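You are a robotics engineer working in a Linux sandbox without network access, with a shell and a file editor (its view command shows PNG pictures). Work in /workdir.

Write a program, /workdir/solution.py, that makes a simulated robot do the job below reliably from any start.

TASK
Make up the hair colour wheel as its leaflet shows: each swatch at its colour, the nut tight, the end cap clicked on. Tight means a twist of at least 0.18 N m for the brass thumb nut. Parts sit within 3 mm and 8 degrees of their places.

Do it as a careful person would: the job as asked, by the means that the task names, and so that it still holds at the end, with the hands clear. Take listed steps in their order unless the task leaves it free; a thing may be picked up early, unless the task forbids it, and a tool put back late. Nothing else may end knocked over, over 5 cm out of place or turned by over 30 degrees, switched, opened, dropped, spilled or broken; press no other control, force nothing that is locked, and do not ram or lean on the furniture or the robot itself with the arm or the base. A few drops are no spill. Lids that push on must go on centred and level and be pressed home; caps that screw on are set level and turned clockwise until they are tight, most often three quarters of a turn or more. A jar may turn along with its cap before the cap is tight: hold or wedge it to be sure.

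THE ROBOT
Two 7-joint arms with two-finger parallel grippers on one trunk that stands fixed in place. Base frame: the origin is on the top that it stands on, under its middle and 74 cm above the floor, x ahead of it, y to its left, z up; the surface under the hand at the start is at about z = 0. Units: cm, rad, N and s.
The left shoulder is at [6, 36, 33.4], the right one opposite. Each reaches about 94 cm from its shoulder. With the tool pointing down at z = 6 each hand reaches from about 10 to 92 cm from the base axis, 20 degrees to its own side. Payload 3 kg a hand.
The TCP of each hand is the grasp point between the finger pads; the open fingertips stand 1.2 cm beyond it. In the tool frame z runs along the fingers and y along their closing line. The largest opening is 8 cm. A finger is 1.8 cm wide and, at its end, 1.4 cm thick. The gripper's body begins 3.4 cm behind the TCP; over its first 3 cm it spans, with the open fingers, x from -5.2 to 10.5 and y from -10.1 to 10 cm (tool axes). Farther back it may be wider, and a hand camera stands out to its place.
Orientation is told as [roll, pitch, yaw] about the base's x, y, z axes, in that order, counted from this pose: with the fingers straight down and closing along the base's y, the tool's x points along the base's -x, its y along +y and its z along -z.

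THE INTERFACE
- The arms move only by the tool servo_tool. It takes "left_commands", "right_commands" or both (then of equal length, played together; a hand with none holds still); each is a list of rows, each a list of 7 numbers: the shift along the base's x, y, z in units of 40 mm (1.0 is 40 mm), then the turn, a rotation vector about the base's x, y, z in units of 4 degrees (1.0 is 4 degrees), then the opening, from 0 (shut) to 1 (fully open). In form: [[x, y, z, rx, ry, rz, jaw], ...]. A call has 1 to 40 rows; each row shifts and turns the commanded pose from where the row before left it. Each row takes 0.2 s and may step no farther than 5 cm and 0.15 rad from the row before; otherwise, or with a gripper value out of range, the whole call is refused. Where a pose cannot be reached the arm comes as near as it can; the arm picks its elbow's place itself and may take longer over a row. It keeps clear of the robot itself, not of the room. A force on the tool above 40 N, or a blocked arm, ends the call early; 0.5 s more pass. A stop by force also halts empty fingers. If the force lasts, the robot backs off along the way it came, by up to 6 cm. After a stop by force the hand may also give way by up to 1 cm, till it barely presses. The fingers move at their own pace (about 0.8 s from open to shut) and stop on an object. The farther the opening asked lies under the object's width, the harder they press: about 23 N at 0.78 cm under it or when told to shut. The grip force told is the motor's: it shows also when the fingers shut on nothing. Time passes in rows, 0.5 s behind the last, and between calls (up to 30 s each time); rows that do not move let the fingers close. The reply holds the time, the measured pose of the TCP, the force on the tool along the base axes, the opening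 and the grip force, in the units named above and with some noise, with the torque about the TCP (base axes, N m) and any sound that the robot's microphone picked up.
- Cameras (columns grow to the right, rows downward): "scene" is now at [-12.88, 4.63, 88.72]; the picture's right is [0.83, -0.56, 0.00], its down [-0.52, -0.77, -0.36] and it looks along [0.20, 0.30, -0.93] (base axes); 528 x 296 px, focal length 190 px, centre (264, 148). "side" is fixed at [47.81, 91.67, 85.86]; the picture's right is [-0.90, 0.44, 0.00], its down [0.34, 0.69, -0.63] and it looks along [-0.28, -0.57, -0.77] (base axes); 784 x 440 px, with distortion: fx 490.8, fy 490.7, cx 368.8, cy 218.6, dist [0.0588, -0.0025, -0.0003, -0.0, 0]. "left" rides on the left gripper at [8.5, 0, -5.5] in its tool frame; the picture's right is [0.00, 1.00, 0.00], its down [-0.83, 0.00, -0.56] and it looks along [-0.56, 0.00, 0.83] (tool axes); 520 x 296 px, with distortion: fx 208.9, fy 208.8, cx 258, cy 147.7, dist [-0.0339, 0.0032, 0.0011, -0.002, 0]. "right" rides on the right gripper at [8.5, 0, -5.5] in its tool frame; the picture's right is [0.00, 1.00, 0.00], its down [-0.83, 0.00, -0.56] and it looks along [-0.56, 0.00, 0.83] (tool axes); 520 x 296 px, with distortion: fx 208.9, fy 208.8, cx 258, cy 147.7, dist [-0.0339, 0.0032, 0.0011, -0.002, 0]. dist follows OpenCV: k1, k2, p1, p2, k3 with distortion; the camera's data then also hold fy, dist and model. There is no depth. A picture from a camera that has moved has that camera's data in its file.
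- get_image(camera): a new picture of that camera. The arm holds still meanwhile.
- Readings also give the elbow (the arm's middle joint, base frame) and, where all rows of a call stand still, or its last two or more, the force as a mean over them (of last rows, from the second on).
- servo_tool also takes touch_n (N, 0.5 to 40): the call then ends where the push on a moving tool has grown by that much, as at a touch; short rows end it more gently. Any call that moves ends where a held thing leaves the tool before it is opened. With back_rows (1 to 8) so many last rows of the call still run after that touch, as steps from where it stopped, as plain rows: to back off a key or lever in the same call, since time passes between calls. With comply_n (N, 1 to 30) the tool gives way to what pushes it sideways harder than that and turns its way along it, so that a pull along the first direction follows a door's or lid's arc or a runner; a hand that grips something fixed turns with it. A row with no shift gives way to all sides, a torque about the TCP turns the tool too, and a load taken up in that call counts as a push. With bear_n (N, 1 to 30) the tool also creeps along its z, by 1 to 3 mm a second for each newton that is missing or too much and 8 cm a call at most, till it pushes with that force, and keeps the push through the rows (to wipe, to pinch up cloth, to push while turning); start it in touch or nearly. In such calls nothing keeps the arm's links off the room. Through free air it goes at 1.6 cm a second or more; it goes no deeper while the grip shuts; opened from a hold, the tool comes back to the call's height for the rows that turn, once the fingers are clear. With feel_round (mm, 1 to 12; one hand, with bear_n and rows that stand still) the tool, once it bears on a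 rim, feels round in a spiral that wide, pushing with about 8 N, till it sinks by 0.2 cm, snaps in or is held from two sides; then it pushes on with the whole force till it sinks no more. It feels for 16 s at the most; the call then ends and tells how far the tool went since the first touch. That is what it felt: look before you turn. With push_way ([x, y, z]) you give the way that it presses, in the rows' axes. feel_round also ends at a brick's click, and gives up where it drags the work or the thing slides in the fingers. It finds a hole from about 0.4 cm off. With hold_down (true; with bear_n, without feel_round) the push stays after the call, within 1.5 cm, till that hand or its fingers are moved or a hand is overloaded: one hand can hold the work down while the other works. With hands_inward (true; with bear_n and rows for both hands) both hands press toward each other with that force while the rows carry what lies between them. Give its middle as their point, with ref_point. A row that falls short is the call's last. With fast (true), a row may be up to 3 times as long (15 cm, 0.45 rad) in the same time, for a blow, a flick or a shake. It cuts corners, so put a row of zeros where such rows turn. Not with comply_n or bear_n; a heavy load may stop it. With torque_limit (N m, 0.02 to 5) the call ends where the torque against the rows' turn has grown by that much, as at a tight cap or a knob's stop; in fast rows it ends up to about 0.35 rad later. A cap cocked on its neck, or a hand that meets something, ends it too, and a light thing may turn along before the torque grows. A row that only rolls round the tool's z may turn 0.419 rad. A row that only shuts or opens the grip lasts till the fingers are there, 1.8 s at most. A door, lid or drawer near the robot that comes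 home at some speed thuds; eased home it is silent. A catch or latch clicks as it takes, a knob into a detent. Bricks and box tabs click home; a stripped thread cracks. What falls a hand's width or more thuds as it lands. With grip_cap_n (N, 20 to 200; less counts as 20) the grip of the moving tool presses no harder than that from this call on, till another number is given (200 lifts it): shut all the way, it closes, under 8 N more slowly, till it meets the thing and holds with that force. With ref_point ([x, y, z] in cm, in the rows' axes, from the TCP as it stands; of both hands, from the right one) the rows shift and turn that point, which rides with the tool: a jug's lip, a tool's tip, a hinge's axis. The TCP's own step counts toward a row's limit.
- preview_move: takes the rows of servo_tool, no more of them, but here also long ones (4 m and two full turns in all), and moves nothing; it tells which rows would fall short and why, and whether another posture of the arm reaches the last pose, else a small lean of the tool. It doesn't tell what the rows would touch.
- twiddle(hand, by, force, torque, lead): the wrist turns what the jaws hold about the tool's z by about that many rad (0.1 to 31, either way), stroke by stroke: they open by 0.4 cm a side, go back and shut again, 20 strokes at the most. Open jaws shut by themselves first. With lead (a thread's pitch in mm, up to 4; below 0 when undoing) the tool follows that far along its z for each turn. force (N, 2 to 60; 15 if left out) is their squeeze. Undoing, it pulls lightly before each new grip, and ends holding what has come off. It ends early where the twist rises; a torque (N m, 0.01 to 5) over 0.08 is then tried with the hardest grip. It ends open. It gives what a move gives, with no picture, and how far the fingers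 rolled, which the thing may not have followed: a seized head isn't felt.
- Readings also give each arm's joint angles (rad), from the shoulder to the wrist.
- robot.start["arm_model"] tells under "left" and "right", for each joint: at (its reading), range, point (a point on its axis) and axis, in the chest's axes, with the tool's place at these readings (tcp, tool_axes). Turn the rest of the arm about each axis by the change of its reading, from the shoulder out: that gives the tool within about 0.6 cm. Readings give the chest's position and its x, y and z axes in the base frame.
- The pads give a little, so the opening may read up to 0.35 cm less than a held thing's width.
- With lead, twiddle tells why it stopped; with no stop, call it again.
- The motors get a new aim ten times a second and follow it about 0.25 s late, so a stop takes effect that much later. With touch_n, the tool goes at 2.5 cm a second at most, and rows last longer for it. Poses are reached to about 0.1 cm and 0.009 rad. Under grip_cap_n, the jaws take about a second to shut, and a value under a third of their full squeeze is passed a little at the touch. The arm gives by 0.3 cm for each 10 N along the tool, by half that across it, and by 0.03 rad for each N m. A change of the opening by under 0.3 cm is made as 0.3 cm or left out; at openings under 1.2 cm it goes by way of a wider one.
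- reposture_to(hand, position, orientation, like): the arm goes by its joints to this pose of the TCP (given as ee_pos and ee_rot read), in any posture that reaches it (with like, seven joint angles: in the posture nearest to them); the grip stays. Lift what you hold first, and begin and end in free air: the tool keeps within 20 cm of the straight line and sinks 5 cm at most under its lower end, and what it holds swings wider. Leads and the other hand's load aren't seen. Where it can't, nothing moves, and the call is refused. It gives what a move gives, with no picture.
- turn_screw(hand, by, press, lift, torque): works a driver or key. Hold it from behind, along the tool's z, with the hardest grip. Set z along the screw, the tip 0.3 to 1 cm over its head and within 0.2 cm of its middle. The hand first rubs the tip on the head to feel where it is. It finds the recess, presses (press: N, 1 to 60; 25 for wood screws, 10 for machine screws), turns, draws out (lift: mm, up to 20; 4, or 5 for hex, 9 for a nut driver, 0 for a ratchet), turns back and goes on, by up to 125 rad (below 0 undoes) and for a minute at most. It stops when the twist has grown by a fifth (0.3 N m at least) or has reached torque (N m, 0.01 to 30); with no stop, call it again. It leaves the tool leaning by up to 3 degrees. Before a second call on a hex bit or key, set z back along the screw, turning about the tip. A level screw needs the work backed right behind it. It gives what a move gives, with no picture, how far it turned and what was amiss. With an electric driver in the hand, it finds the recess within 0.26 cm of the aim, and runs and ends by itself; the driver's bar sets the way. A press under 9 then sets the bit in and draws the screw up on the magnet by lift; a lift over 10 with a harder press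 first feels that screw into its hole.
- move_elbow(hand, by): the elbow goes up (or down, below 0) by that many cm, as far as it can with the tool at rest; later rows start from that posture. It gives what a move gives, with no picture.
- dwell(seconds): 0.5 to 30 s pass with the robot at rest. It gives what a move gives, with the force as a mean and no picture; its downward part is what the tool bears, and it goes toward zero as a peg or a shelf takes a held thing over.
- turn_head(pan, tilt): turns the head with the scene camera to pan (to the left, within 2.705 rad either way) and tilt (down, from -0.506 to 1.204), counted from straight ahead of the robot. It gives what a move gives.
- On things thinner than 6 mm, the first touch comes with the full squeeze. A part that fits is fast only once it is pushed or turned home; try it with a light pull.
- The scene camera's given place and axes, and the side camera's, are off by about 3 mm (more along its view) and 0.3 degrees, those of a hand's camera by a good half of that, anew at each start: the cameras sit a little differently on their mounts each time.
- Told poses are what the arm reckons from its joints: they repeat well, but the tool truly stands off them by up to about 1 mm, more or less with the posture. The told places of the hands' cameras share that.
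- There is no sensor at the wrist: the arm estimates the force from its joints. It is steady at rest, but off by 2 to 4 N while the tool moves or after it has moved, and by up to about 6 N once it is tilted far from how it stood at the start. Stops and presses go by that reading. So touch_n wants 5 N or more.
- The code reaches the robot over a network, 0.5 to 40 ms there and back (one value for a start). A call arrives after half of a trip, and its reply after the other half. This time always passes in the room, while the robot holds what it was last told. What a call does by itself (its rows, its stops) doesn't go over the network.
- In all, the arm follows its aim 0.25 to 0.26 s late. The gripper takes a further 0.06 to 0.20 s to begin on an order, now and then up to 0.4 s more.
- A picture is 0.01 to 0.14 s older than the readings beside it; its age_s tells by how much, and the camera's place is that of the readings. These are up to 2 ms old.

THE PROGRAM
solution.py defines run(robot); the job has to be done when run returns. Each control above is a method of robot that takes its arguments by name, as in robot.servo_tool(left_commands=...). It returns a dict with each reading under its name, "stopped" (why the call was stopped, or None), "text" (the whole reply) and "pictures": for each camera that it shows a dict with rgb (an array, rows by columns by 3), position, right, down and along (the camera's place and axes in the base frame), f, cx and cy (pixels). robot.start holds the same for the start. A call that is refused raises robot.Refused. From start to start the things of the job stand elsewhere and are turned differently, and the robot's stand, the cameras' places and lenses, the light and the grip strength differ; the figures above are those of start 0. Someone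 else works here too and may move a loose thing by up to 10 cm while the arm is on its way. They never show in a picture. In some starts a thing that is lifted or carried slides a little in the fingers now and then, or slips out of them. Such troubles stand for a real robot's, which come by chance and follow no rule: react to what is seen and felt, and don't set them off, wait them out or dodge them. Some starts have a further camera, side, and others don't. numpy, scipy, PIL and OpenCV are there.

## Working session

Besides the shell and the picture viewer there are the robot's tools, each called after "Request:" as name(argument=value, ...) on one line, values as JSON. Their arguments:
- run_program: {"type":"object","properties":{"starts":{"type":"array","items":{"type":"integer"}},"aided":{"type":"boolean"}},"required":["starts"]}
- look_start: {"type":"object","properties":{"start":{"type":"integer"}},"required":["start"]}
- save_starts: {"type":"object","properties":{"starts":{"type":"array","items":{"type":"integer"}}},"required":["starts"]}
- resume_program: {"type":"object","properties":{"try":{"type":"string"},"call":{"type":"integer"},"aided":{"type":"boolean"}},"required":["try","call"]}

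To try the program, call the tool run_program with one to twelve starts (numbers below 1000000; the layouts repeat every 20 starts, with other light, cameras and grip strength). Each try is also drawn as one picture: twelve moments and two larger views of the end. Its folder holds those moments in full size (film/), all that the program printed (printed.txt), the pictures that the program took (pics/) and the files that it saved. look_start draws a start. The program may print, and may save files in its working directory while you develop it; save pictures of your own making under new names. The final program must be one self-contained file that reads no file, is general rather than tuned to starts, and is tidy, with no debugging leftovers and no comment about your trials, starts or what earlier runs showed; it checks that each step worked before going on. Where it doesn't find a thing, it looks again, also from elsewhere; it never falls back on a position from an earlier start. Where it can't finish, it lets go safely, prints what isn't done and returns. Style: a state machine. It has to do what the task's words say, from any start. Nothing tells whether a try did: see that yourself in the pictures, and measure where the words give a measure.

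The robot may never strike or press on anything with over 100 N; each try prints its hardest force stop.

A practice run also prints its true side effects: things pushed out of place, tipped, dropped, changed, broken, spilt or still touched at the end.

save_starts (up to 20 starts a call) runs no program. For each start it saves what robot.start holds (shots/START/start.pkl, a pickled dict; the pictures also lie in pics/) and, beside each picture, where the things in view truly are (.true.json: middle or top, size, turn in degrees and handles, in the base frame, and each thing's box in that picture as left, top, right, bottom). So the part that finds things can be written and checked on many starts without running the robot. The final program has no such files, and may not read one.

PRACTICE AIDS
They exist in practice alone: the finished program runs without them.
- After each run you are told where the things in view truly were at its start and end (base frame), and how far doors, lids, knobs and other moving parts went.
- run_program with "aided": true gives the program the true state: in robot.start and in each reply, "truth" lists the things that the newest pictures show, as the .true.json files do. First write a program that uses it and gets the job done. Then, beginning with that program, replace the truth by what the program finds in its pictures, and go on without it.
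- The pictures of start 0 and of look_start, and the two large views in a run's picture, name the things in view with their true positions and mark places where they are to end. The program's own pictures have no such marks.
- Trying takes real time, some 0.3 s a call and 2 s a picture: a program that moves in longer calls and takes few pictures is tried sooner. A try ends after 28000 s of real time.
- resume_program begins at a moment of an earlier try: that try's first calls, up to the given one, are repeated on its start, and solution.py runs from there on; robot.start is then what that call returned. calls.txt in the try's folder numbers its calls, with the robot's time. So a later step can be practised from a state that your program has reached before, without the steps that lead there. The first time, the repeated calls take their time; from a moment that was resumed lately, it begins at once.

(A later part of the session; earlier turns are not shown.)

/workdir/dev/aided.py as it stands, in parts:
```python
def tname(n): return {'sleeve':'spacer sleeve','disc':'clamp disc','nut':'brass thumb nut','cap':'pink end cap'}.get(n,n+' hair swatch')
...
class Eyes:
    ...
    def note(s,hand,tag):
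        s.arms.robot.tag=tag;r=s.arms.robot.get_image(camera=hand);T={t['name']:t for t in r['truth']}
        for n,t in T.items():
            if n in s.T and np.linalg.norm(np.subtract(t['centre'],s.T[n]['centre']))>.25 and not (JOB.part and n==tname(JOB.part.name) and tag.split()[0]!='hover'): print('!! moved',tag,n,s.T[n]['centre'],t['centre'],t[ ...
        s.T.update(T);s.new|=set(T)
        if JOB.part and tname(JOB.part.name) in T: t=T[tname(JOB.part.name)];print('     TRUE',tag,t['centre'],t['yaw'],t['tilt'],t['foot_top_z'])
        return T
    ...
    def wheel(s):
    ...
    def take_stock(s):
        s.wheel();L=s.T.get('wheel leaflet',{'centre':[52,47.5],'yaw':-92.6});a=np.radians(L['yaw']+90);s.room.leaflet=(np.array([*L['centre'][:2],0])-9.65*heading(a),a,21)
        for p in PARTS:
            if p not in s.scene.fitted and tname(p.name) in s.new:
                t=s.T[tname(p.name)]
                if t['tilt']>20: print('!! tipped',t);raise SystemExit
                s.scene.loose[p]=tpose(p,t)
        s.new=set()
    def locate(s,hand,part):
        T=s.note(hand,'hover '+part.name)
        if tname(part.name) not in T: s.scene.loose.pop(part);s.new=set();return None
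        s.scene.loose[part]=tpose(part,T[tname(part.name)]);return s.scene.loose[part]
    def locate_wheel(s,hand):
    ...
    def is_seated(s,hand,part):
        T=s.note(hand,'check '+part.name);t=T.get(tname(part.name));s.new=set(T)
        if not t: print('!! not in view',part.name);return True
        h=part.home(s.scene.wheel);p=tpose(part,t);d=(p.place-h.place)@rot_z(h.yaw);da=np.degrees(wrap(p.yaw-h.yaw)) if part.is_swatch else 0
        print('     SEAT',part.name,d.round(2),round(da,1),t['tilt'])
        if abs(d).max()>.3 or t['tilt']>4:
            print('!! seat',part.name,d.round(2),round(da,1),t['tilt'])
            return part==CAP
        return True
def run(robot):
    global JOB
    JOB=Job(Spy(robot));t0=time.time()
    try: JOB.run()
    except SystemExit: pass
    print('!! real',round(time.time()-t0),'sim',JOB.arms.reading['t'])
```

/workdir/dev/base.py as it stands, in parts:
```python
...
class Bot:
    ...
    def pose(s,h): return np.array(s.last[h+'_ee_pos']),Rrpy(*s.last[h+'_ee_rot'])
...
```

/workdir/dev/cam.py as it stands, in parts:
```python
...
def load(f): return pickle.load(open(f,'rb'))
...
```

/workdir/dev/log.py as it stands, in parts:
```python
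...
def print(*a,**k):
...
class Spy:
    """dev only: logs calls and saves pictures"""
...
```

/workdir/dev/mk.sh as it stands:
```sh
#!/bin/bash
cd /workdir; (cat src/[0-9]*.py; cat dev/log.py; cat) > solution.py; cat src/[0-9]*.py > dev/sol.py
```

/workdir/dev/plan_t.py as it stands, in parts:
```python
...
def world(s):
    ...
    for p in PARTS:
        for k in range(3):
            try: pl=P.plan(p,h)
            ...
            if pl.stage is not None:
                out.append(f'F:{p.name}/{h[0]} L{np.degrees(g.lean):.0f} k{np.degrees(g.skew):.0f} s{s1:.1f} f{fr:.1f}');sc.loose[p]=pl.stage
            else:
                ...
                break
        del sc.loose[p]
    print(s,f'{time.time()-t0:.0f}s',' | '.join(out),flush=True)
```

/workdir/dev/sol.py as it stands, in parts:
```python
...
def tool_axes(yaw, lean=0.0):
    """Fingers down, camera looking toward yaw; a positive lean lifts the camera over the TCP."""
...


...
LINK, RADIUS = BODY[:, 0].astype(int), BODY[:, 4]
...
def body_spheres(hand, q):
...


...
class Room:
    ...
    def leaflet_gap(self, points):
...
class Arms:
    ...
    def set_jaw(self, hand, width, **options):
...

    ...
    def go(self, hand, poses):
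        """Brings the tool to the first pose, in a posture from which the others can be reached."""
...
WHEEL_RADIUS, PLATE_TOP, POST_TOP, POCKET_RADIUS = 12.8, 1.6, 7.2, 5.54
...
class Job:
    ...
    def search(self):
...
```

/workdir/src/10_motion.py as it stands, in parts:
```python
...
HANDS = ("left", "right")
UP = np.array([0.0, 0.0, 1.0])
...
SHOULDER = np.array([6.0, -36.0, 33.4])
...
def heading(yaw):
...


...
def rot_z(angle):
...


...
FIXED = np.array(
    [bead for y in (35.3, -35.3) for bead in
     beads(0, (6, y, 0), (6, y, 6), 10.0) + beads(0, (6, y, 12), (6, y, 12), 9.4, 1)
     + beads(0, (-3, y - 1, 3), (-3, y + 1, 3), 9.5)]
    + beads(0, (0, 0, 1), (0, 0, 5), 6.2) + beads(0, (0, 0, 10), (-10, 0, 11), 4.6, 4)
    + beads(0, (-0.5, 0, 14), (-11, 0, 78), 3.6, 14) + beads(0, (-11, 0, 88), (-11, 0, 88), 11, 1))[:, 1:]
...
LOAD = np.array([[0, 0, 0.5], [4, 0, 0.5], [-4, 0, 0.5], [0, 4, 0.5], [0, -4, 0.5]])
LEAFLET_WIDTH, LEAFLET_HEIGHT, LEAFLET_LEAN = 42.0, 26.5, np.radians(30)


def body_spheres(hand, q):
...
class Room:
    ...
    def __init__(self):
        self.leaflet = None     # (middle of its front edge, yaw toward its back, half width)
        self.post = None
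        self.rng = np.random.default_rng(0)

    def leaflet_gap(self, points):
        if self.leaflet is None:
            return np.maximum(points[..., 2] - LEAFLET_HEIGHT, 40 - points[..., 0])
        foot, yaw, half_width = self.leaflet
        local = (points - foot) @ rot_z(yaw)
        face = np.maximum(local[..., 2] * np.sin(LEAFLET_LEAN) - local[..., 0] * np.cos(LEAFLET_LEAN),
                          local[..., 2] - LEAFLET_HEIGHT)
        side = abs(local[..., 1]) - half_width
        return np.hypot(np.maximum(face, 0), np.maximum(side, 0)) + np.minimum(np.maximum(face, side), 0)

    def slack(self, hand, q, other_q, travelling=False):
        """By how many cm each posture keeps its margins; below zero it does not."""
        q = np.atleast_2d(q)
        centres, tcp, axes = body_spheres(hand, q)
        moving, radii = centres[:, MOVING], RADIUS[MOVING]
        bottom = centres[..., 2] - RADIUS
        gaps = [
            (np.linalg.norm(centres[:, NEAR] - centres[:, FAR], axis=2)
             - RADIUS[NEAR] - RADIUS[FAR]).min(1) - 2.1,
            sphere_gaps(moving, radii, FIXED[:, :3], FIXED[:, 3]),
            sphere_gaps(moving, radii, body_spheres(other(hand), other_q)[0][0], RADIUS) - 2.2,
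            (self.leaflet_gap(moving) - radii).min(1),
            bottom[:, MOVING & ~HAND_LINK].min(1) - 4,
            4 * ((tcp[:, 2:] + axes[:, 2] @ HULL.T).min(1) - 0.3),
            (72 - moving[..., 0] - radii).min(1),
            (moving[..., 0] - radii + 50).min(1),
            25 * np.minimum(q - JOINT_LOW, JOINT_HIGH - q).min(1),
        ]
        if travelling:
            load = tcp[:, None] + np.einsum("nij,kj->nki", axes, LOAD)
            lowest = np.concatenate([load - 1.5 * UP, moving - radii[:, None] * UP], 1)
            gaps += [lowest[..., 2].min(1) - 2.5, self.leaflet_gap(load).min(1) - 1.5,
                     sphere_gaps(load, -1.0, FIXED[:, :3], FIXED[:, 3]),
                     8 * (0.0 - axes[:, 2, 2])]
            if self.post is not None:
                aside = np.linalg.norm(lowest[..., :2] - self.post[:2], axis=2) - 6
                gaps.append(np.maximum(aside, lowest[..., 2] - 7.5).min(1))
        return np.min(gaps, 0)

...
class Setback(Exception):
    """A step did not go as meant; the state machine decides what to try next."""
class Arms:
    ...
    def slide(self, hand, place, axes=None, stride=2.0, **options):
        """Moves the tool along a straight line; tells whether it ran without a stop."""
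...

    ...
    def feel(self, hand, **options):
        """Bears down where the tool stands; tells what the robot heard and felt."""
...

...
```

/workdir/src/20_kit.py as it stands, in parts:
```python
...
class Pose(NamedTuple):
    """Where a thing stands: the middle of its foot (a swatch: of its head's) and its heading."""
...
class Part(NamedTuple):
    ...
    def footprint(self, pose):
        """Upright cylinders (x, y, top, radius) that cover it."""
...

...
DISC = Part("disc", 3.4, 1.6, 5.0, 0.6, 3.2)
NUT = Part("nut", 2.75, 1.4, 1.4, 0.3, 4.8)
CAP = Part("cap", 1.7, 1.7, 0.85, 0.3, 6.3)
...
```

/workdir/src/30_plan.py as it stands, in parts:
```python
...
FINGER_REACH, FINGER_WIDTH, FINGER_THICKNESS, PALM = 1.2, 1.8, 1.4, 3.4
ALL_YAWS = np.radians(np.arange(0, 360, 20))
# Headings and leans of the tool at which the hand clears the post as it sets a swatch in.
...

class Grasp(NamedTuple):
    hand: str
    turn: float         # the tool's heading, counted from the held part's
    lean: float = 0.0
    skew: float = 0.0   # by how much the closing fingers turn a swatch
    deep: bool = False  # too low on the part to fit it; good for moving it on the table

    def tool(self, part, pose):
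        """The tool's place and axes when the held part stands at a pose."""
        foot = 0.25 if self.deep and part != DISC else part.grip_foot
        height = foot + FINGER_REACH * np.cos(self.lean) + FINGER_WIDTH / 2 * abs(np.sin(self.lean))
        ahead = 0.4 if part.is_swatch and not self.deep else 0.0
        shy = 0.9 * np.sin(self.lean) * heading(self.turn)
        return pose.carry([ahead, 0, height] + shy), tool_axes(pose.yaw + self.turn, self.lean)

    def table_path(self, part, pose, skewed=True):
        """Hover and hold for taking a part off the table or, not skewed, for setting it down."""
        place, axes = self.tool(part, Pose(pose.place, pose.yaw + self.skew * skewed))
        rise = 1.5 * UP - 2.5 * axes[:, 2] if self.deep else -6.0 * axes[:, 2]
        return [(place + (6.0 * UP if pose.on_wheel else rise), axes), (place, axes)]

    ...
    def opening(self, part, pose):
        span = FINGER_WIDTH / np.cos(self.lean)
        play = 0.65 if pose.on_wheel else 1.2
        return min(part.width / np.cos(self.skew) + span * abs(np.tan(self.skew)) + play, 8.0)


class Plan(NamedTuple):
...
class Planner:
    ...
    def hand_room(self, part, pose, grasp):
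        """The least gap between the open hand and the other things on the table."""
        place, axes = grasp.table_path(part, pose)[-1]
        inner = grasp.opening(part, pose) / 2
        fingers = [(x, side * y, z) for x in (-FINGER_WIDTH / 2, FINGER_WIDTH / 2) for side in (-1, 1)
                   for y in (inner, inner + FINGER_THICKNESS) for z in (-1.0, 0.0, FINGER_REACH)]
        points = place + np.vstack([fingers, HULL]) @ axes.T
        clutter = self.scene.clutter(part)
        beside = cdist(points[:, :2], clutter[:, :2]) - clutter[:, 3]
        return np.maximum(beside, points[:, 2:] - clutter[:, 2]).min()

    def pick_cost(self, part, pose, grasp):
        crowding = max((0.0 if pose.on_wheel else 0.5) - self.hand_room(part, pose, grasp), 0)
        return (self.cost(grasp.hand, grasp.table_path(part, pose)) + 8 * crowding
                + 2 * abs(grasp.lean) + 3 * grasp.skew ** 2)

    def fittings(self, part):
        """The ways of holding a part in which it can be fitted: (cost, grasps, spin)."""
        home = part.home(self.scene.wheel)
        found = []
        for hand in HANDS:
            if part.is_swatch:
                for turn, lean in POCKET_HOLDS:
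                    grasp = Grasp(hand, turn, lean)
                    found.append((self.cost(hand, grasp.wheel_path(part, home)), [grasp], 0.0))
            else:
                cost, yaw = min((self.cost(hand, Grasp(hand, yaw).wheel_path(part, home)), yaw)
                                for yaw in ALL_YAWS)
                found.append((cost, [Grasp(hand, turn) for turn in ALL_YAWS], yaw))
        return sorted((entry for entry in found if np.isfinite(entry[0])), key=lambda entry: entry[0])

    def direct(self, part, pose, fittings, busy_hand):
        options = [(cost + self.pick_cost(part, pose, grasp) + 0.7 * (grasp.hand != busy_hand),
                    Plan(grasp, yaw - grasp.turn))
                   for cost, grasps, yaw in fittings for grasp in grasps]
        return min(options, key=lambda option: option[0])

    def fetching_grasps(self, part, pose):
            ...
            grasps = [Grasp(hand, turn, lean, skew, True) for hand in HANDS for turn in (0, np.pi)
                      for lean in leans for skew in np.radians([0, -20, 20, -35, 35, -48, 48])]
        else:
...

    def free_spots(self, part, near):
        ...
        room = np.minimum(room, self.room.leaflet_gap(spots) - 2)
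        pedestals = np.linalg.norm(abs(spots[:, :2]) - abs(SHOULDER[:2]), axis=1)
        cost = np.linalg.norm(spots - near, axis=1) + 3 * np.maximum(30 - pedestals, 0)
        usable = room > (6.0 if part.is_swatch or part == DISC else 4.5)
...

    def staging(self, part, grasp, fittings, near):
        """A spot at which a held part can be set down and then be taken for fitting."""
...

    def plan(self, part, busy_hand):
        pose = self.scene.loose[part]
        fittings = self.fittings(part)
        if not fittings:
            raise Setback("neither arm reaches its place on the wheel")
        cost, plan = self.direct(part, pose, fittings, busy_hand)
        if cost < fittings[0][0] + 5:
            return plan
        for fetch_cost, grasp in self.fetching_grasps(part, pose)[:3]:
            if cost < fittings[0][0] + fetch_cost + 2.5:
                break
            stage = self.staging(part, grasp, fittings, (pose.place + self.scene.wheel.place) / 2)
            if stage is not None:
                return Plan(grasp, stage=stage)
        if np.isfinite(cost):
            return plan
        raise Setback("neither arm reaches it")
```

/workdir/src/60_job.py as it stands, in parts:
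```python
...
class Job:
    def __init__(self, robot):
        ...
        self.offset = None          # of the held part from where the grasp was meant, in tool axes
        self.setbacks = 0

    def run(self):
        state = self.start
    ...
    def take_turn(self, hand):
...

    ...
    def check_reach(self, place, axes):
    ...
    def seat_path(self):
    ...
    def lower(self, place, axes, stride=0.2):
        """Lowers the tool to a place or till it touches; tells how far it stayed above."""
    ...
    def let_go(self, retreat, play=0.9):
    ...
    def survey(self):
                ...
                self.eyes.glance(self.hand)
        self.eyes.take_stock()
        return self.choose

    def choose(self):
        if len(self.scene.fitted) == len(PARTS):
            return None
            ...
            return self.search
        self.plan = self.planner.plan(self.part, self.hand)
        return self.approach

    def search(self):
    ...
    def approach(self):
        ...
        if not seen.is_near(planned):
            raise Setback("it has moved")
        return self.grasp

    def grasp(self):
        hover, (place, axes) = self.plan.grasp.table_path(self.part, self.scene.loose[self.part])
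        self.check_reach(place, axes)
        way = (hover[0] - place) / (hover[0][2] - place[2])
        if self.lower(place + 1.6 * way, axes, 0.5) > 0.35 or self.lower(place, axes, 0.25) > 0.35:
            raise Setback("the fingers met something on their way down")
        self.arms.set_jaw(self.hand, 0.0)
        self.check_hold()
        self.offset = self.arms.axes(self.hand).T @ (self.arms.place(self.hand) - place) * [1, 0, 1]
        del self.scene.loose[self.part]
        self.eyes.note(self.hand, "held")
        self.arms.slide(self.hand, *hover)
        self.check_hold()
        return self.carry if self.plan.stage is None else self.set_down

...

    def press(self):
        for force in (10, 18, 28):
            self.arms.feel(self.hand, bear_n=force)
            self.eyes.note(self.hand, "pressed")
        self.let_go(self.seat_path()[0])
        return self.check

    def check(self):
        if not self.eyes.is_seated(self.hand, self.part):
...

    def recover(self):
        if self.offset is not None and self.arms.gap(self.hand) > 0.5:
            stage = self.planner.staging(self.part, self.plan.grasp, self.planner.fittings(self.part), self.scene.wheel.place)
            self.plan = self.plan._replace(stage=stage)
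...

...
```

```bash
cd /workdir; python3 - <<'E'
import pickle,glob
for r in ('028_start6','028_start8'):
  print(r,[(f[-8:-4],t['centre'][:2],t['yaw']) for f in sorted(glob.glob(f'runs/{r}/p*.pkl')) for t in pickle.load(open(f,'rb'))[1]['truth'] if 'leaflet' in t['name']])
E
ls runs/028_start6/film; python3 - <<'E'
import cv2,glob,numpy as np
f=sorted(glob.glob('/workdir/runs/028_start6/film/*.png'));im=[cv2.imread(x) for x in f];print(im[0].shape)
h,w=im[0].shape[:2]
cv2.imwrite('/workdir/dev/a.png',np.hstack([cv2.resize(im[i][h//8:h*3//4,w//5:w*3//5],None,fx=1.3,fy=1.3) for i in (7,8,9,10)]))
E
```

```text
028_start6 [('0009', [52.2, 17.5], -85.0), ('0012', [52.2, 17.5], -85.0), ('0040', [52.2, 17.5], -85.0), ('0043', [52.2, 17.5], -85.0), ('0048', [52.2, 17.5], -85.0), ('0054', [52.2, 17.5], -85.0), ('0062', [52.2, 17.5], -85.0), ('0066', [52.2, 17.5], -85.0), ('0073', [52.2, 17.5], -85.0), ('0078', [52.2, 17.5], -85.0), ('0082', [52.2, 17.5], -85.0), ('0090', [52.2, 17.5], -85.0), ('0094', [52.2, 17.5], -85.0), ('0099', [52.2, 17.5], -85.0), ('0103', [52.2, 17.5], -85.0), ('0111', [52.2, 17.5], -85.0), ('0115', [52.2, 17.5], -85.0), ('0120', [52.2, 17.5], -85.0), ('0131', [52.2, 17.5], -85.0), ('0136', [52.2, 17.5], -85.0), ('0140', [52.2, 17.5], -85.0), ('0148', [52.2, 17.5], -85.0), ('0154', [53.0, 16.5], -82.0), ('0159', [53.0, 16.5], -82.0), ('0168', [53.0, 16.5], -82.0), ('0181', [53.0, 16.5], -82.0), ('0196', [53.0, 16.5], -82.0)]
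028_start8 [('0012', [59.5, -8.7], -90.0), ('0015', [59.5, -8.7], -90.0), ('0024', [59.5, -8.7], -90.0), ('0029', [59.5, -8.7], -90.0), ('0033', [59.5, -8.7], -90.0), ('0039', [59.5, -8.7], -90.0), ('0047', [59.5, -8.7], -90.0), ('0052', [59.5, -8.7], -90.0), ('0056', [59.5, -8.7], -90.0), ('0064', [59.5, -8.7], -90.0), ('0068', [59.5, -8.7], -90.0), ('0073', [59.5, -8.7], -90.0), ('0077', [59.5, -8.7], -90.0), ('0085', [59.5, -8.7], -90.0), ('0089', [59.5, -8.7], -90.0), ('0092', [59.5, -8.7], -90.0), ('0097', [59.5, -8.7], -90.0), ('0101', [59.5, -8.7], -90.0), ('0109', [59.5, -8.7], -90.0), ('0113', [59.5, -8.7], -90.0), ('0118', [59.5, -8.7], -90.0), ('0122', [59.5, -8.7], -90.0), ('0130', [59.5, -8.7], -90.0), ('0145', [59.5, -8.7], -90.0), ('0153', [59.5, -8.7], -90.0), ('0166', [59.5, -8.7], -90.0), ('0174', [59.5, -8.7], -90.0), ('0193', [59.5, -8.7], -90.0), ('0201', [59.5, -8.7], -90.0), ('0213', [59.5, -8.7], -90.0), ('0226', [59.5, -8.7], -90.0), ('0230', [59.5, -8.7], -90.0), ('0235', [59.5, -8.7], -90.0), ('0238', [59.5, -8.7], -90.0), ('0246', [59.5, -8.7], -90.0), ('0250', [59.5, -8.7], -90.0), ('0255', [59.5, -8.7], -90.0), ('0259', [59.5, -8.7], -90.0), ('0267', [59.5, -8.7], -90.0), ('0271', [59.5, -8.7], -90.0), ('0276', [59.5, -8.7], -90.0), ('0280', [59.5, -8.7], -90.0), ('0286', [59.5, -8.7], -90.0), ('0301', [59.5, -8.7], -90.0), ('0311', [59.5, -8.7], -90.0), ('0313', [59.5, -8.7], -90.0), ('0316', [59.5, -8.7], -90.0), ('0321', [59.5, -8.7], -90.0), ('0325', [59.5, -8.7], -90.0), ('0328', [59.5, -8.7], -90.0), ('0333', [59.5, -8.7], -90.0), ('0336', [59.5, -8.7], -90.0), ('0342', [59.5, -8.7], -90.0), ('0362', [59.5, -8.7], -90.0), ('0365', [59.5, -8.7], -90.0), ('0370', [59.5, -8.7], -90.0), ('0374', [59.5, -8.7], -90.0), ('0376', [59.5, -8.7],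 -90.0), ('0381', [59.5, -8.7], -90.0), ('0383', [59.5, -8.7], -90.0), ('0385', [59.5, -8.7], -90.0), ('0388', [59.5, -8.7], -90.0)]
00_0s.png
01_18s.png
02_42s.png
03_59s.png
04_76s.png
05_99s.png
06_125s.png
07_149s.png
08_179s.png
09_212s.png
10_264s.png
11_297s.png
(400, 640, 3)
```

View /workdir/dev/a.png

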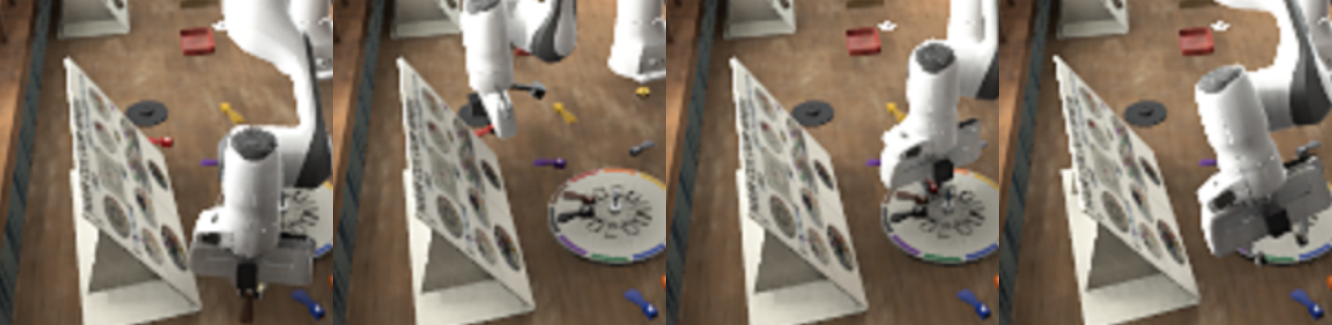

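```bash
cd /workdir/dev; grep "#147 \|#149 " ../runs/028_start6/log.txt | cut -c1-200; cat > t.py <<'E'
from plan_t import *
for s,h,a,b in ((6,'right',None,None),(8,'left',[1.2,0.5,-0.1,1.7,-0.2,1.4,-0.4],[0.1,-0.1,-0.1,1.8,-0.1,1.3,-0.2])):
    room,sc=world(s)
    if a is None:
        import re
        L=open('../runs/028_start6/log.txt').read()
        a,b=[eval(re.search(r'#%d .* q(\[[^]]*\])'%n,L).group(1)) for n in (147,149)]
    q=np.linspace(a,b,11);c,tcp,ax=body_spheres(h,q);g=room.leaflet_gap(c)-RADIUS
    print(room.leaflet)
    for i in range(11):print(tcp[i].round(0),g[i].min().round(1),LINK[g[i].argmin()],c[i,g[i].argmin()].round(0))
    line=np.linspace(tcp[0],tcp[-1],11);print((room.leaflet_gap(line)).round(1))
E
python3 t.py
```

```text
  #147 t218.2 servo r  p[25.17,12.59,9.65] r[-0.003,-0.002,1.901] F[-0.1,-0.6,-0.4] T[0.11,0.03,-0.04] g1.99 q[1.1,0.3,0.0,2.3,-0.0,0.5,-0.7] 
  #149 t223.6 repos r  p[50.68,-48.88,23.04] r[0.016,0.012,0.442] F[-0.8,-0.7,0.0] T[-0.03,-0.07,0.04] g1.99 q[-0.3,-0.1,-0.0,2.5,0.0,0.8,-0.7] dq 0.05 
(array([42.58672116, 16.65894708,  0.        ]), np.float64(0.08726646259971647), 21)
[30. 12. 12.] 10.9 6 [38. 13. 18.]
[36.  7. 13.] 6.6 6 [44.  8. 19.]
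[42.  2. 14.] 3.0 6 [50.  2. 20.]
[46. -4. 15.] 1.0 6 [54. -5. 21.]
[ 49. -10.  16.] 4.8 6 [51. -6. 22.]
[ 52. -17.  17.] 8.9 6 [ 54. -13.  23.]
[ 53. -23.  18.] 15.5 6 [ 55. -20.  24.]
[ 53. -30.  19.] 21.4 6 [ 48. -25.  25.]
[ 53. -37.  20.] 27.0 6 [ 48. -31.  26.]
[ 51. -43.  21.] 32.8 6 [ 47. -36.  27.]
[ 49. -49.  22.] 37.9 4 [ 44. -39.  43.]
[17.  16.3 15.7 15.1 16.3 19.6 24.1 29.2 34.7 40.5 46.4]
(array([49.85, -8.7 ,  0.  ]), np.float64(0.0), 21)
[ 35. -13.  19.] 15.8 6 [ 43. -16.  24.]
[ 41. -11.  22.] 12.7 6 [ 49. -12.  28.]
[46. -7. 25.] 10.1 6 [54. -7. 31.]
[50. -3. 29.] 8.1 6 [58. -1. 34.]
[54.  2. 32.] 9.0 6 [61.  5. 38.]
[57.  8. 35.] 8.6 6 [59.  9. 35.]
[60. 13. 38.] 10.3 6 [58. 12. 37.]
[62. 19. 41.] 14.0 6 [60. 18. 41.]
[63. 26. 44.] 19.5 6 [62. 24. 44.]
[63. 32. 47.] 25.2 6 [59. 24. 51.]
[62. 38. 50.] 30.6 6 [59. 30. 54.]
[22.3 21.5 20.7 19.9 19.2 18.4 18.3 19.7 23.  28.7 34.5]
```

```bash
cd /workdir; python3 - <<'E'
p='src/10_motion.py';s=open(p).read()
s=s.replace('''LEAFLET_WIDTH, LEAFLET_HEIGHT, LEAFLET_LEAN = 42.0, 26.5, np.radians(30)
''','''LEAFLET_WIDTH, LEAFLET_HEIGHT, LEAFLET_LEAN = 42.0, 26.5, np.radians(30)
WORK_SPAN = 57.0    # the kit lies within this distance of the wheel; beyond it are other people's things
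''')
s=s.replace('''    def leaflet_gap(self, points):
        if self.leaflet is None:
            return np.maximum(points[..., 2] - LEAFLET_HEIGHT, 40 - points[..., 0])
        foot, yaw, half_width = self.leaflet
        local = (points - foot) @ rot_z(yaw)
''','''    def unseen_gap(self, points):
        """The gap to what may stand where the table has not been looked over."""
        x, y, z = np.moveaxis(points, -1, 0)
        gap = np.minimum(np.maximum(z - LEAFLET_HEIGHT, 40 - x), z - 12)
        return gap if self.leaflet is None else np.maximum(gap, WORK_SPAN - abs(y - self.post[1]))

    def leaflet_gap(self, points):
        if self.leaflet is None:
            return self.unseen_gap(points)
        local = (points - self.leaflet.place) @ rot_z(self.leaflet.yaw)
''')
s=s.replace('abs(local[..., 1]) - half_width','abs(local[..., 1]) - LEAFLET_WIDTH / 2')
s=s.replace('# (middle of its front edge, yaw toward its back, half width)','# the middle of its front edge, heading toward its back')
s=s.replace('''            (self.leaflet_gap(moving) - radii).min(1),
''','''            (self.leaflet_gap(moving) - radii - 0.7).min(1) / (3.5 if travelling else 1.3),
''')
s=s.replace('''self.leaflet_gap(load).min(1) - 1.5,
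''','''self.leaflet_gap(load).min(1) - 1.5,
                     (self.unseen_gap(moving) - radii).min(1) / 2.5,
''')
open(p,'w').write(s)

p='src/30_plan.py';s=open(p).read()
s=s.replace('''good for moving it on the table
''','''good for moving it on the table
    drags: bool = False  # the shut fingers only press on its top
''')
s=s.replace('''        foot = 0.25 if self.deep and part != DISC else part.grip_foot
''','''        foot = part.height if self.drags else 0.25 if self.deep and part != DISC else part.grip_foot
''')
s=s.replace('''        shy = 0.9 * np.sin(self.lean) * heading(self.turn)
''','''        shy = (0.7 if self.drags else 0.9) * np.sin(self.lean) * heading(self.turn)
''')
s=s.replace('''        rise = 1.5 * UP - 2.5 * axes[:, 2] if self.deep else -6.0 * axes[:, 2]
''','''        rise = 1.5 * UP - (1.5 if self.drags else 2.5) * axes[:, 2] if self.deep else -6.0 * axes[:, 2]
''')
s=s.replace('''        span = FINGER_WIDTH / np.cos(self.lean)
''','''        if self.drags:
            return 0.0
        span = FINGER_WIDTH / np.cos(self.lean)
''')
s=s.replace('''        clutter = self.scene.clutter(part)
        beside = cdist''','''        if (cdist(points[:len(fingers)], FIXED[:, :3]) - FIXED[:, 3]).min() < 0.3:
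            return -np.inf
        clutter = self.scene.clutter(part)
        beside = cdist''')
s=s.replace('''        return (self.cost(grasp.hand, grasp.table_path(part, pose)) + 8 * crowding
                + 2 * abs(grasp.lean) + 3 * grasp.skew ** 2)''','''        if crowding > 1.0:
            return np.inf
        return (self.cost(grasp.hand, grasp.table_path(part, pose)) + 8 * crowding
                + 2 * abs(grasp.lean) + 3 * grasp.skew ** 2)''')
s=s.replace('[0, -20, 20, -35, 35, -48, 48]','[0, -20, 20, -38, 38]')
s=s.replace('''    def plan(self, part, busy_hand):''','''    def dragging(self, part, pose):
        """A short drag that brings a part out from under the pedestal next to it: (cost, plan)."""
        _, outward = from_pedestal(pose.place)
        grasps = [Grasp(hand, outward + np.radians(turn) - pose.yaw, lean, 0.0, True, True) for hand in HANDS
                  for turn in range(-40, 41, 10) for lean in np.radians([40, 46, 52, 57])]
        stages = [Pose(pose.place + length * heading(outward + np.radians(way)), pose.yaw + np.radians(turn))
                  for length in (2.5, 4.0, 5.5) for way in range(-60, 61, 20) for turn in (-25, 0, 25)]
        clutter = self.scene.clutter(part)
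        options = [(np.inf, None)]
        for cost, grasp in sorted((self.pick_cost(part, pose, grasp), grasp) for grasp in grasps)[:4]:
            for stage in stages if np.isfinite(cost) else ():
                halfway = Pose((pose.place + stage.place) / 2, (pose.yaw + stage.yaw) / 2)
                body = np.vstack([part.footprint(halfway), part.footprint(stage)])
                room = min((cdist(body[:, :2], clutter[:, :2]) - clutter[:, 3] - body[:, 3:]).min() - 0.5,
                           self.hand_room(part, halfway, grasp), self.hand_room(part, stage, grasp))
                radius, direction = from_pedestal(stage.place)
                gain = radius - 13 + 2 * abs(np.cos(stage.yaw - direction))
                if room > -1:
                    reach = self.cost(grasp.hand, [grasp.tool(part, pose), grasp.tool(part, stage)])
                    options.append((cost + reach + 8 * max(0.3 - room, 0) - gain, Plan(grasp, stage=stage)))
        return min(options, key=lambda option: option[0])

    def plan(self, part, busy_hand):''')
a=s.index('        for fetch_cost, grasp in self.fetching_grasps')
s=s[:a]+'''        for fetch_cost, grasp in self.fetching_grasps(part, pose)[:3]:
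            if cost < fittings[0][0] + fetch_cost + 2.5 or fetch_cost > 7 and may_drag:
                break
            stage = self.staging(part, grasp, fittings, (pose.place + self.scene.wheel.place) / 2)
            if stage is not None:
                return Plan(grasp, stage=stage)
        if not np.isfinite(cost):
            cost, plan = self.dragging(part, pose)
        if not np.isfinite(cost):
            raise Setback("neither arm reaches it")
        return plan
'''
s=s.replace('''        cost, plan = self.direct(part, pose, fittings, busy_hand)
''','''        may_drag = part.is_swatch and from_pedestal(pose.place)[0] < 15
        cost, plan = self.direct(part, pose, fittings, busy_hand)
''')
s=s.replace('''class Grasp(NamedTuple):''','''def from_pedestal(place):
    """How far a place is from the nearer pedestal's axis, and in which direction."""
    x, y = place[0] - SHOULDER[0], place[1] - np.copysign(SHOULDER[1], place[1])
    return np.hypot(x, y), np.arctan2(y, x)


class Grasp(NamedTuple):''')
s=s.replace('''        pedestals = np.linalg.norm(abs(spots[:, :2]) - abs(SHOULDER[:2]), axis=1)
''','''        pedestals = from_pedestal(spots.T)[0]
''')
open(p,'w').write(s)

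p='src/60_job.py';s=open(p).read()
s=s.replace('''            raise Setback("it has moved")
        return self.grasp
''','''            raise Setback("it has moved")
        return self.drag if grasp.drags else self.grasp

    def drag(self):
        grasp, stage = self.plan.grasp, self.plan.stage
        place, axes = grasp.tool(self.part, self.scene.loose[self.part])
        self.check_reach(place, axes)
        self.lower(place + 0.5 * UP, axes, 0.4)
        self.lower(place - 0.3 * UP, axes, 0.1)
        hover, end = grasp.table_path(self.part, stage)
        self.arms.slide(self.hand, *end, stride=0.25, bear_n=6, push_way=(-UP).tolist())
        self.arms.slide(self.hand, *hover)
        self.scene.loose[self.part] = stage
        self.eyes.locate(self.hand, self.part)
        self.setbacks += 1
        return self.choose
''')
a=s.index('    def press(self):');b=s.index('    def check(self):')
s=s[:a]+'''    def press(self):
        self.arms.feel(self.hand, bear_n=15)
        self.let_go(self.seat_path()[0])
        return self.check

'''+s[b:]
open(p,'w').write(s)
p='src/20_kit.py';s=open(p).read()
s=s.replace('Part("nut", 2.75, 1.4, 1.4, 0.3, 4.8)','Part("nut", 2.75, 1.4, 1.4, 0.5, 4.8)')
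open(p,'w').write(s)
p='dev/aided.py';s=open(p).read()
s=s.replace("s.room.leaflet=(np.array([*L['centre'][:2],0])-9.65*heading(a),a,21)","s.room.leaflet=Pose(np.array([*L['centre'][:2],0])-9.65*heading(a),a)")
s=s.replace("s.new=set(T)\n        if not t","s.new=set(T);s.wheel()\n        if not t")
s=s.replace("and not (JOB.part and n==tname(JOB.part.name) and tag.split()[0]!='hover'):","and not (JOB.part and n==tname(JOB.part.name) and (tag.split()[0]!='hover' or JOB.staged==n)) and n not in [tname(p.name) for p in s.scene.fitted]:")
s=s.replace("    def locate(s,hand,part):\n        T=s.note(hand,'hover '+part.name)","    def locate(s,hand,part):\n        T=s.note(hand,'hover '+part.name);g=JOB.plan.grasp;JOB.staged=tname(part.name) if JOB.plan.stage is not None else None;print('     PLAN',g)")
s=s.replace("JOB=Job(Spy(robot));","JOB=Job(Spy(robot));JOB.staged=None;")
open(p,'w').write(s)
p='dev/plan_t.py';s=open(p).read()
s=s.replace("room.leaflet=(np.array([*L['centre'][:2],0])-9.65*heading(a),a,21)","room.leaflet=Pose(np.array([*L['centre'][:2],0])-9.65*heading(a),a)")
s=s.replace("out.append(f'F:{p.name}","out.append(('DRAG' if g.drags else '')+f'F:{p.name}").replace("for k in range(3):","for k in range(5):").replace("del sc.loose[p]","del sc.loose[p];sc.fitted.append(p)")
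open(p,'w').write(s)
E
echo | dev/mk.sh; cd dev; (timeout 500 python3 plan_t.py 0 1 2 3 4 5 6 7 8 9 > /tmp/p0.txt &  timeout 500 python3 plan_t.py 10 11 12 13 14 15 16 17 18 19 > /tmp/p1.txt; wait); cat /tmp/p0.txt /tmp/p1.txt
```

```text
0 5s blue/l L-18 s3.3,0.5 f2.1
1 9s F:black/r L-23 k0 s2.0 f2.5 | F:gold/l L-23 k20 s3.1 f2.7
2 7s !!sleeve [28. 86.] neither arm reaches its place on the wheel | F:orange/l L45 k-38 s2.5 f3.3 | orange/l L-18 s4.4,0.2 f1.6 | F:gold/r L-23 k0 s3.3 f2.5 | !!grey [ 3. 21.] neither arm reaches its place on the wheel | cap/l L0 s4.0,0.7 f13.8
3 9s sleeve/l L0 s0.7,10.5 f3.5 | F:black/r L45 k20 s2.8 f2.5 | F:nut/r L45 k0 s3.8 f23.5
4 12s F:black/r L15 k-20 s2.0 f7.5 | DRAGF:orange/l L57 k0 s1.3 f1.7
5 7s F:sleeve/l L51 k0 s0.8 f3.3
6 17s F:sleeve/l L45 k0 s1.2 f1.2 | F:red/r L-15 k38 s1.0 f2.8 | DRAGF:orange/l L57 k0 s1.4 f0.4 | F:orange/r L35 k0 s0.9 f0.2 | F:blue/l L45 k20 s1.9 f1.2 | F:nut/l L-23 k0 s1.8 f17.4
7 8s F:disc/l L-23 k0 s3.0 f12.6
8 8s F:cap/r L-23 k0 s3.1 f18.0
9 10s F:sleeve/r L-23 k0 s1.9 f4.0 | F:gold/r L45 k-38 s2.2 f6.1 | F:grey/l L35 k38 s1.1 f0.9
10 12s F:black/l L-15 k38 s1.7 f1.8 | F:red/r L25 k-20 s1.4 f6.7 | F:white/r L-15 k20 s3.2 f2.5 | F:nut/r L0 k0 s3.0 f27.8
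11 11s F:orange/l L51 k0 s0.8 f0.8 | F:white/l L0 k0 s4.6 f4.6 | F:grey/r L0 k0 s2.9 f3.2
12 8s F:blue/l L45 k-38 s1.7 f11.9
13 8s sleeve/l L0 s0.5,7.2 f4.0 | F:nut/r L45 k0 s2.5 f21.3
14 9s F:orange/l L45 k0 s2.8 f1.8 | F:gold/l L-15 k-20 s3.2 f1.8
15 8s F:nut/l L-30 k0 s0.7 f18.7
16 8s F:sleeve/r L-30 k0 s0.8 f0.6
17 11s F:black/r L51 k20 s0.8 f1.6 | F:nut/r L45 k0 s3.8 f25.6
18 14s F:gold/r L45 k-20 s1.2 f1.4 | F:white/l L51 k-38 s0.6 f4.3 | F:blue/r L-15 k-38 s3.6 f1.4 | F:cap/r L-23 k0 s1.7 f9.4
19 12s F:sleeve/l L45 k0 s3.8 f3.1 | DRAGF:grey/l L57 k0 s2.3 f1.0 | F:grey/r L-15 k20 s3.2 f2.0
```

```bash
cd /workdir; python3 - <<'E'
p='src/30_plan.py';s=open(p).read()
s=s.replace('''    def fittings(self, part):
        """The ways of holding a part in which it can be fitted: (cost, grasps, spin)."""
        home = part.home(self.scene.wheel)
''','''    def fittings(self, part, wheel):
        """The ways of holding a part in which it can be fitted: (cost, grasps, spin)."""
        home = part.home(wheel)
''')
s=s.replace('''    def direct(self,''','''    def fitting_cost(self, part, wheel):
        return min((cost for cost, _, _ in self.fittings(part, wheel)), default=np.inf)

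    def roomier_spot(self, origin):
        """A spot for the wheel, near its first one, at which the arms have more room; or None."""
        wheel = self.scene.wheel
        _, outward = from_pedestal(origin)
        parts = np.vstack([part.footprint(pose) for part, pose in self.scene.loose.items()])
        best = (max(self.fitting_cost(part, wheel) for part in self.scene.loose) - 0.5, None)
        for way in np.radians([0, -25, 25, -50, 50]):
            spot = origin + WHEEL_SHIFT * heading(outward + way)
            room = min((np.linalg.norm(parts[:, :2] - spot[:2], axis=1) - parts[:, 3]).min(),
                       self.room.leaflet_gap(spot) / np.cos(LEAFLET_LEAN))
            if room > WHEEL_RADIUS + 0.5:
                cost = max(self.fitting_cost(part, Pose(spot, wheel.yaw)) for part in self.scene.loose)
                best = min(best, (cost, spot), key=lambda option: option[0])
        return best[1]

    def post_grip(self):
        """The hand and the tool's axes with which to take the wheel by its post."""
        place = self.scene.wheel.place
        options = [(self.cost(hand, post_path(place, tool_axes(yaw))), hand, yaw)
                   for hand in HANDS for yaw in ALL_YAWS]
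        _, hand, yaw = min(options)
        return hand, tool_axes(yaw)

    def direct(self,''')
s=s.replace('''        fittings = self.fittings(part)
''','''        fittings = self.fittings(part, self.scene.wheel)
''')
s=s.replace('''class Grasp(NamedTuple):''','''def post_path(wheel_place, axes):
    return [(wheel_place + height * UP, axes) for height in (POST_TOP + 1.6, POST_TOP - 1.0)]


class Grasp(NamedTuple):''')
s=s.replace('''ALL_YAWS =''','''WHEEL_SHIFT = 3.3
ALL_YAWS =''')
open(p,'w').write(s)
p='src/60_job.py';s=open(p).read()
s=s.replace('''        self.plan = self.planner.plan(self.part, self.hand)
        return self.approach
''','''        if self.origin is not None and self.planner.fitting_cost(self.part, self.scene.wheel) > 6:
            return self.make_room
        self.plan = self.planner.plan(self.part, self.hand)
        return self.approach

    def make_room(self):
        """Slides the wheel by its post a little way off the pedestal that cramps the hands."""
        spot = self.planner.roomier_spot(self.origin)
        if spot is not None:
            hand, axes = self.planner.post_grip()
            self.take_turn(hand)
            self.arms.set_jaw(hand, 3.0)
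            self.arms.go(hand, post_path(self.scene.wheel.place, axes))
            self.eyes.locate_wheel(hand)
            if self.lower(*post_path(self.scene.wheel.place, axes)[1], 0.4) > 0.35:
                raise Setback("the fingers met something beside the post")
            self.arms.set_jaw(hand, 0.0)
            hover, hold = post_path(spot, axes)
            self.arms.slide(hand, *hold, stride=0.3)
            self.let_go(hover, 2.0)
            self.eyes.locate_wheel(hand)
        self.origin = None
        return self.choose
''')
s=s.replace('''        self.eyes.take_stock()
        return self.choose

    def choose''','''        self.eyes.take_stock()
        self.origin = self.scene.wheel.place
        return self.choose

    def choose''')
s=s.replace('''        self.setbacks = 0

    def run''','''        self.origin = None          # of the wheel, as long as it has not been slid
        self.setbacks = 0

    def run''')
s=s.replace('self.planner.fittings(self.part)','self.planner.fittings(self.part, self.scene.wheel)')
open(p,'w').write(s)
p='dev/aided.py';s=open(p).read()
s=s.replace("        if t:\n            p=tpose","        if t and JOB.offset is not None:\n            p=tpose")
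open(p,'w').write(s)
E
dev/mk.sh < dev/aided.py
```

```text
(no output)
```

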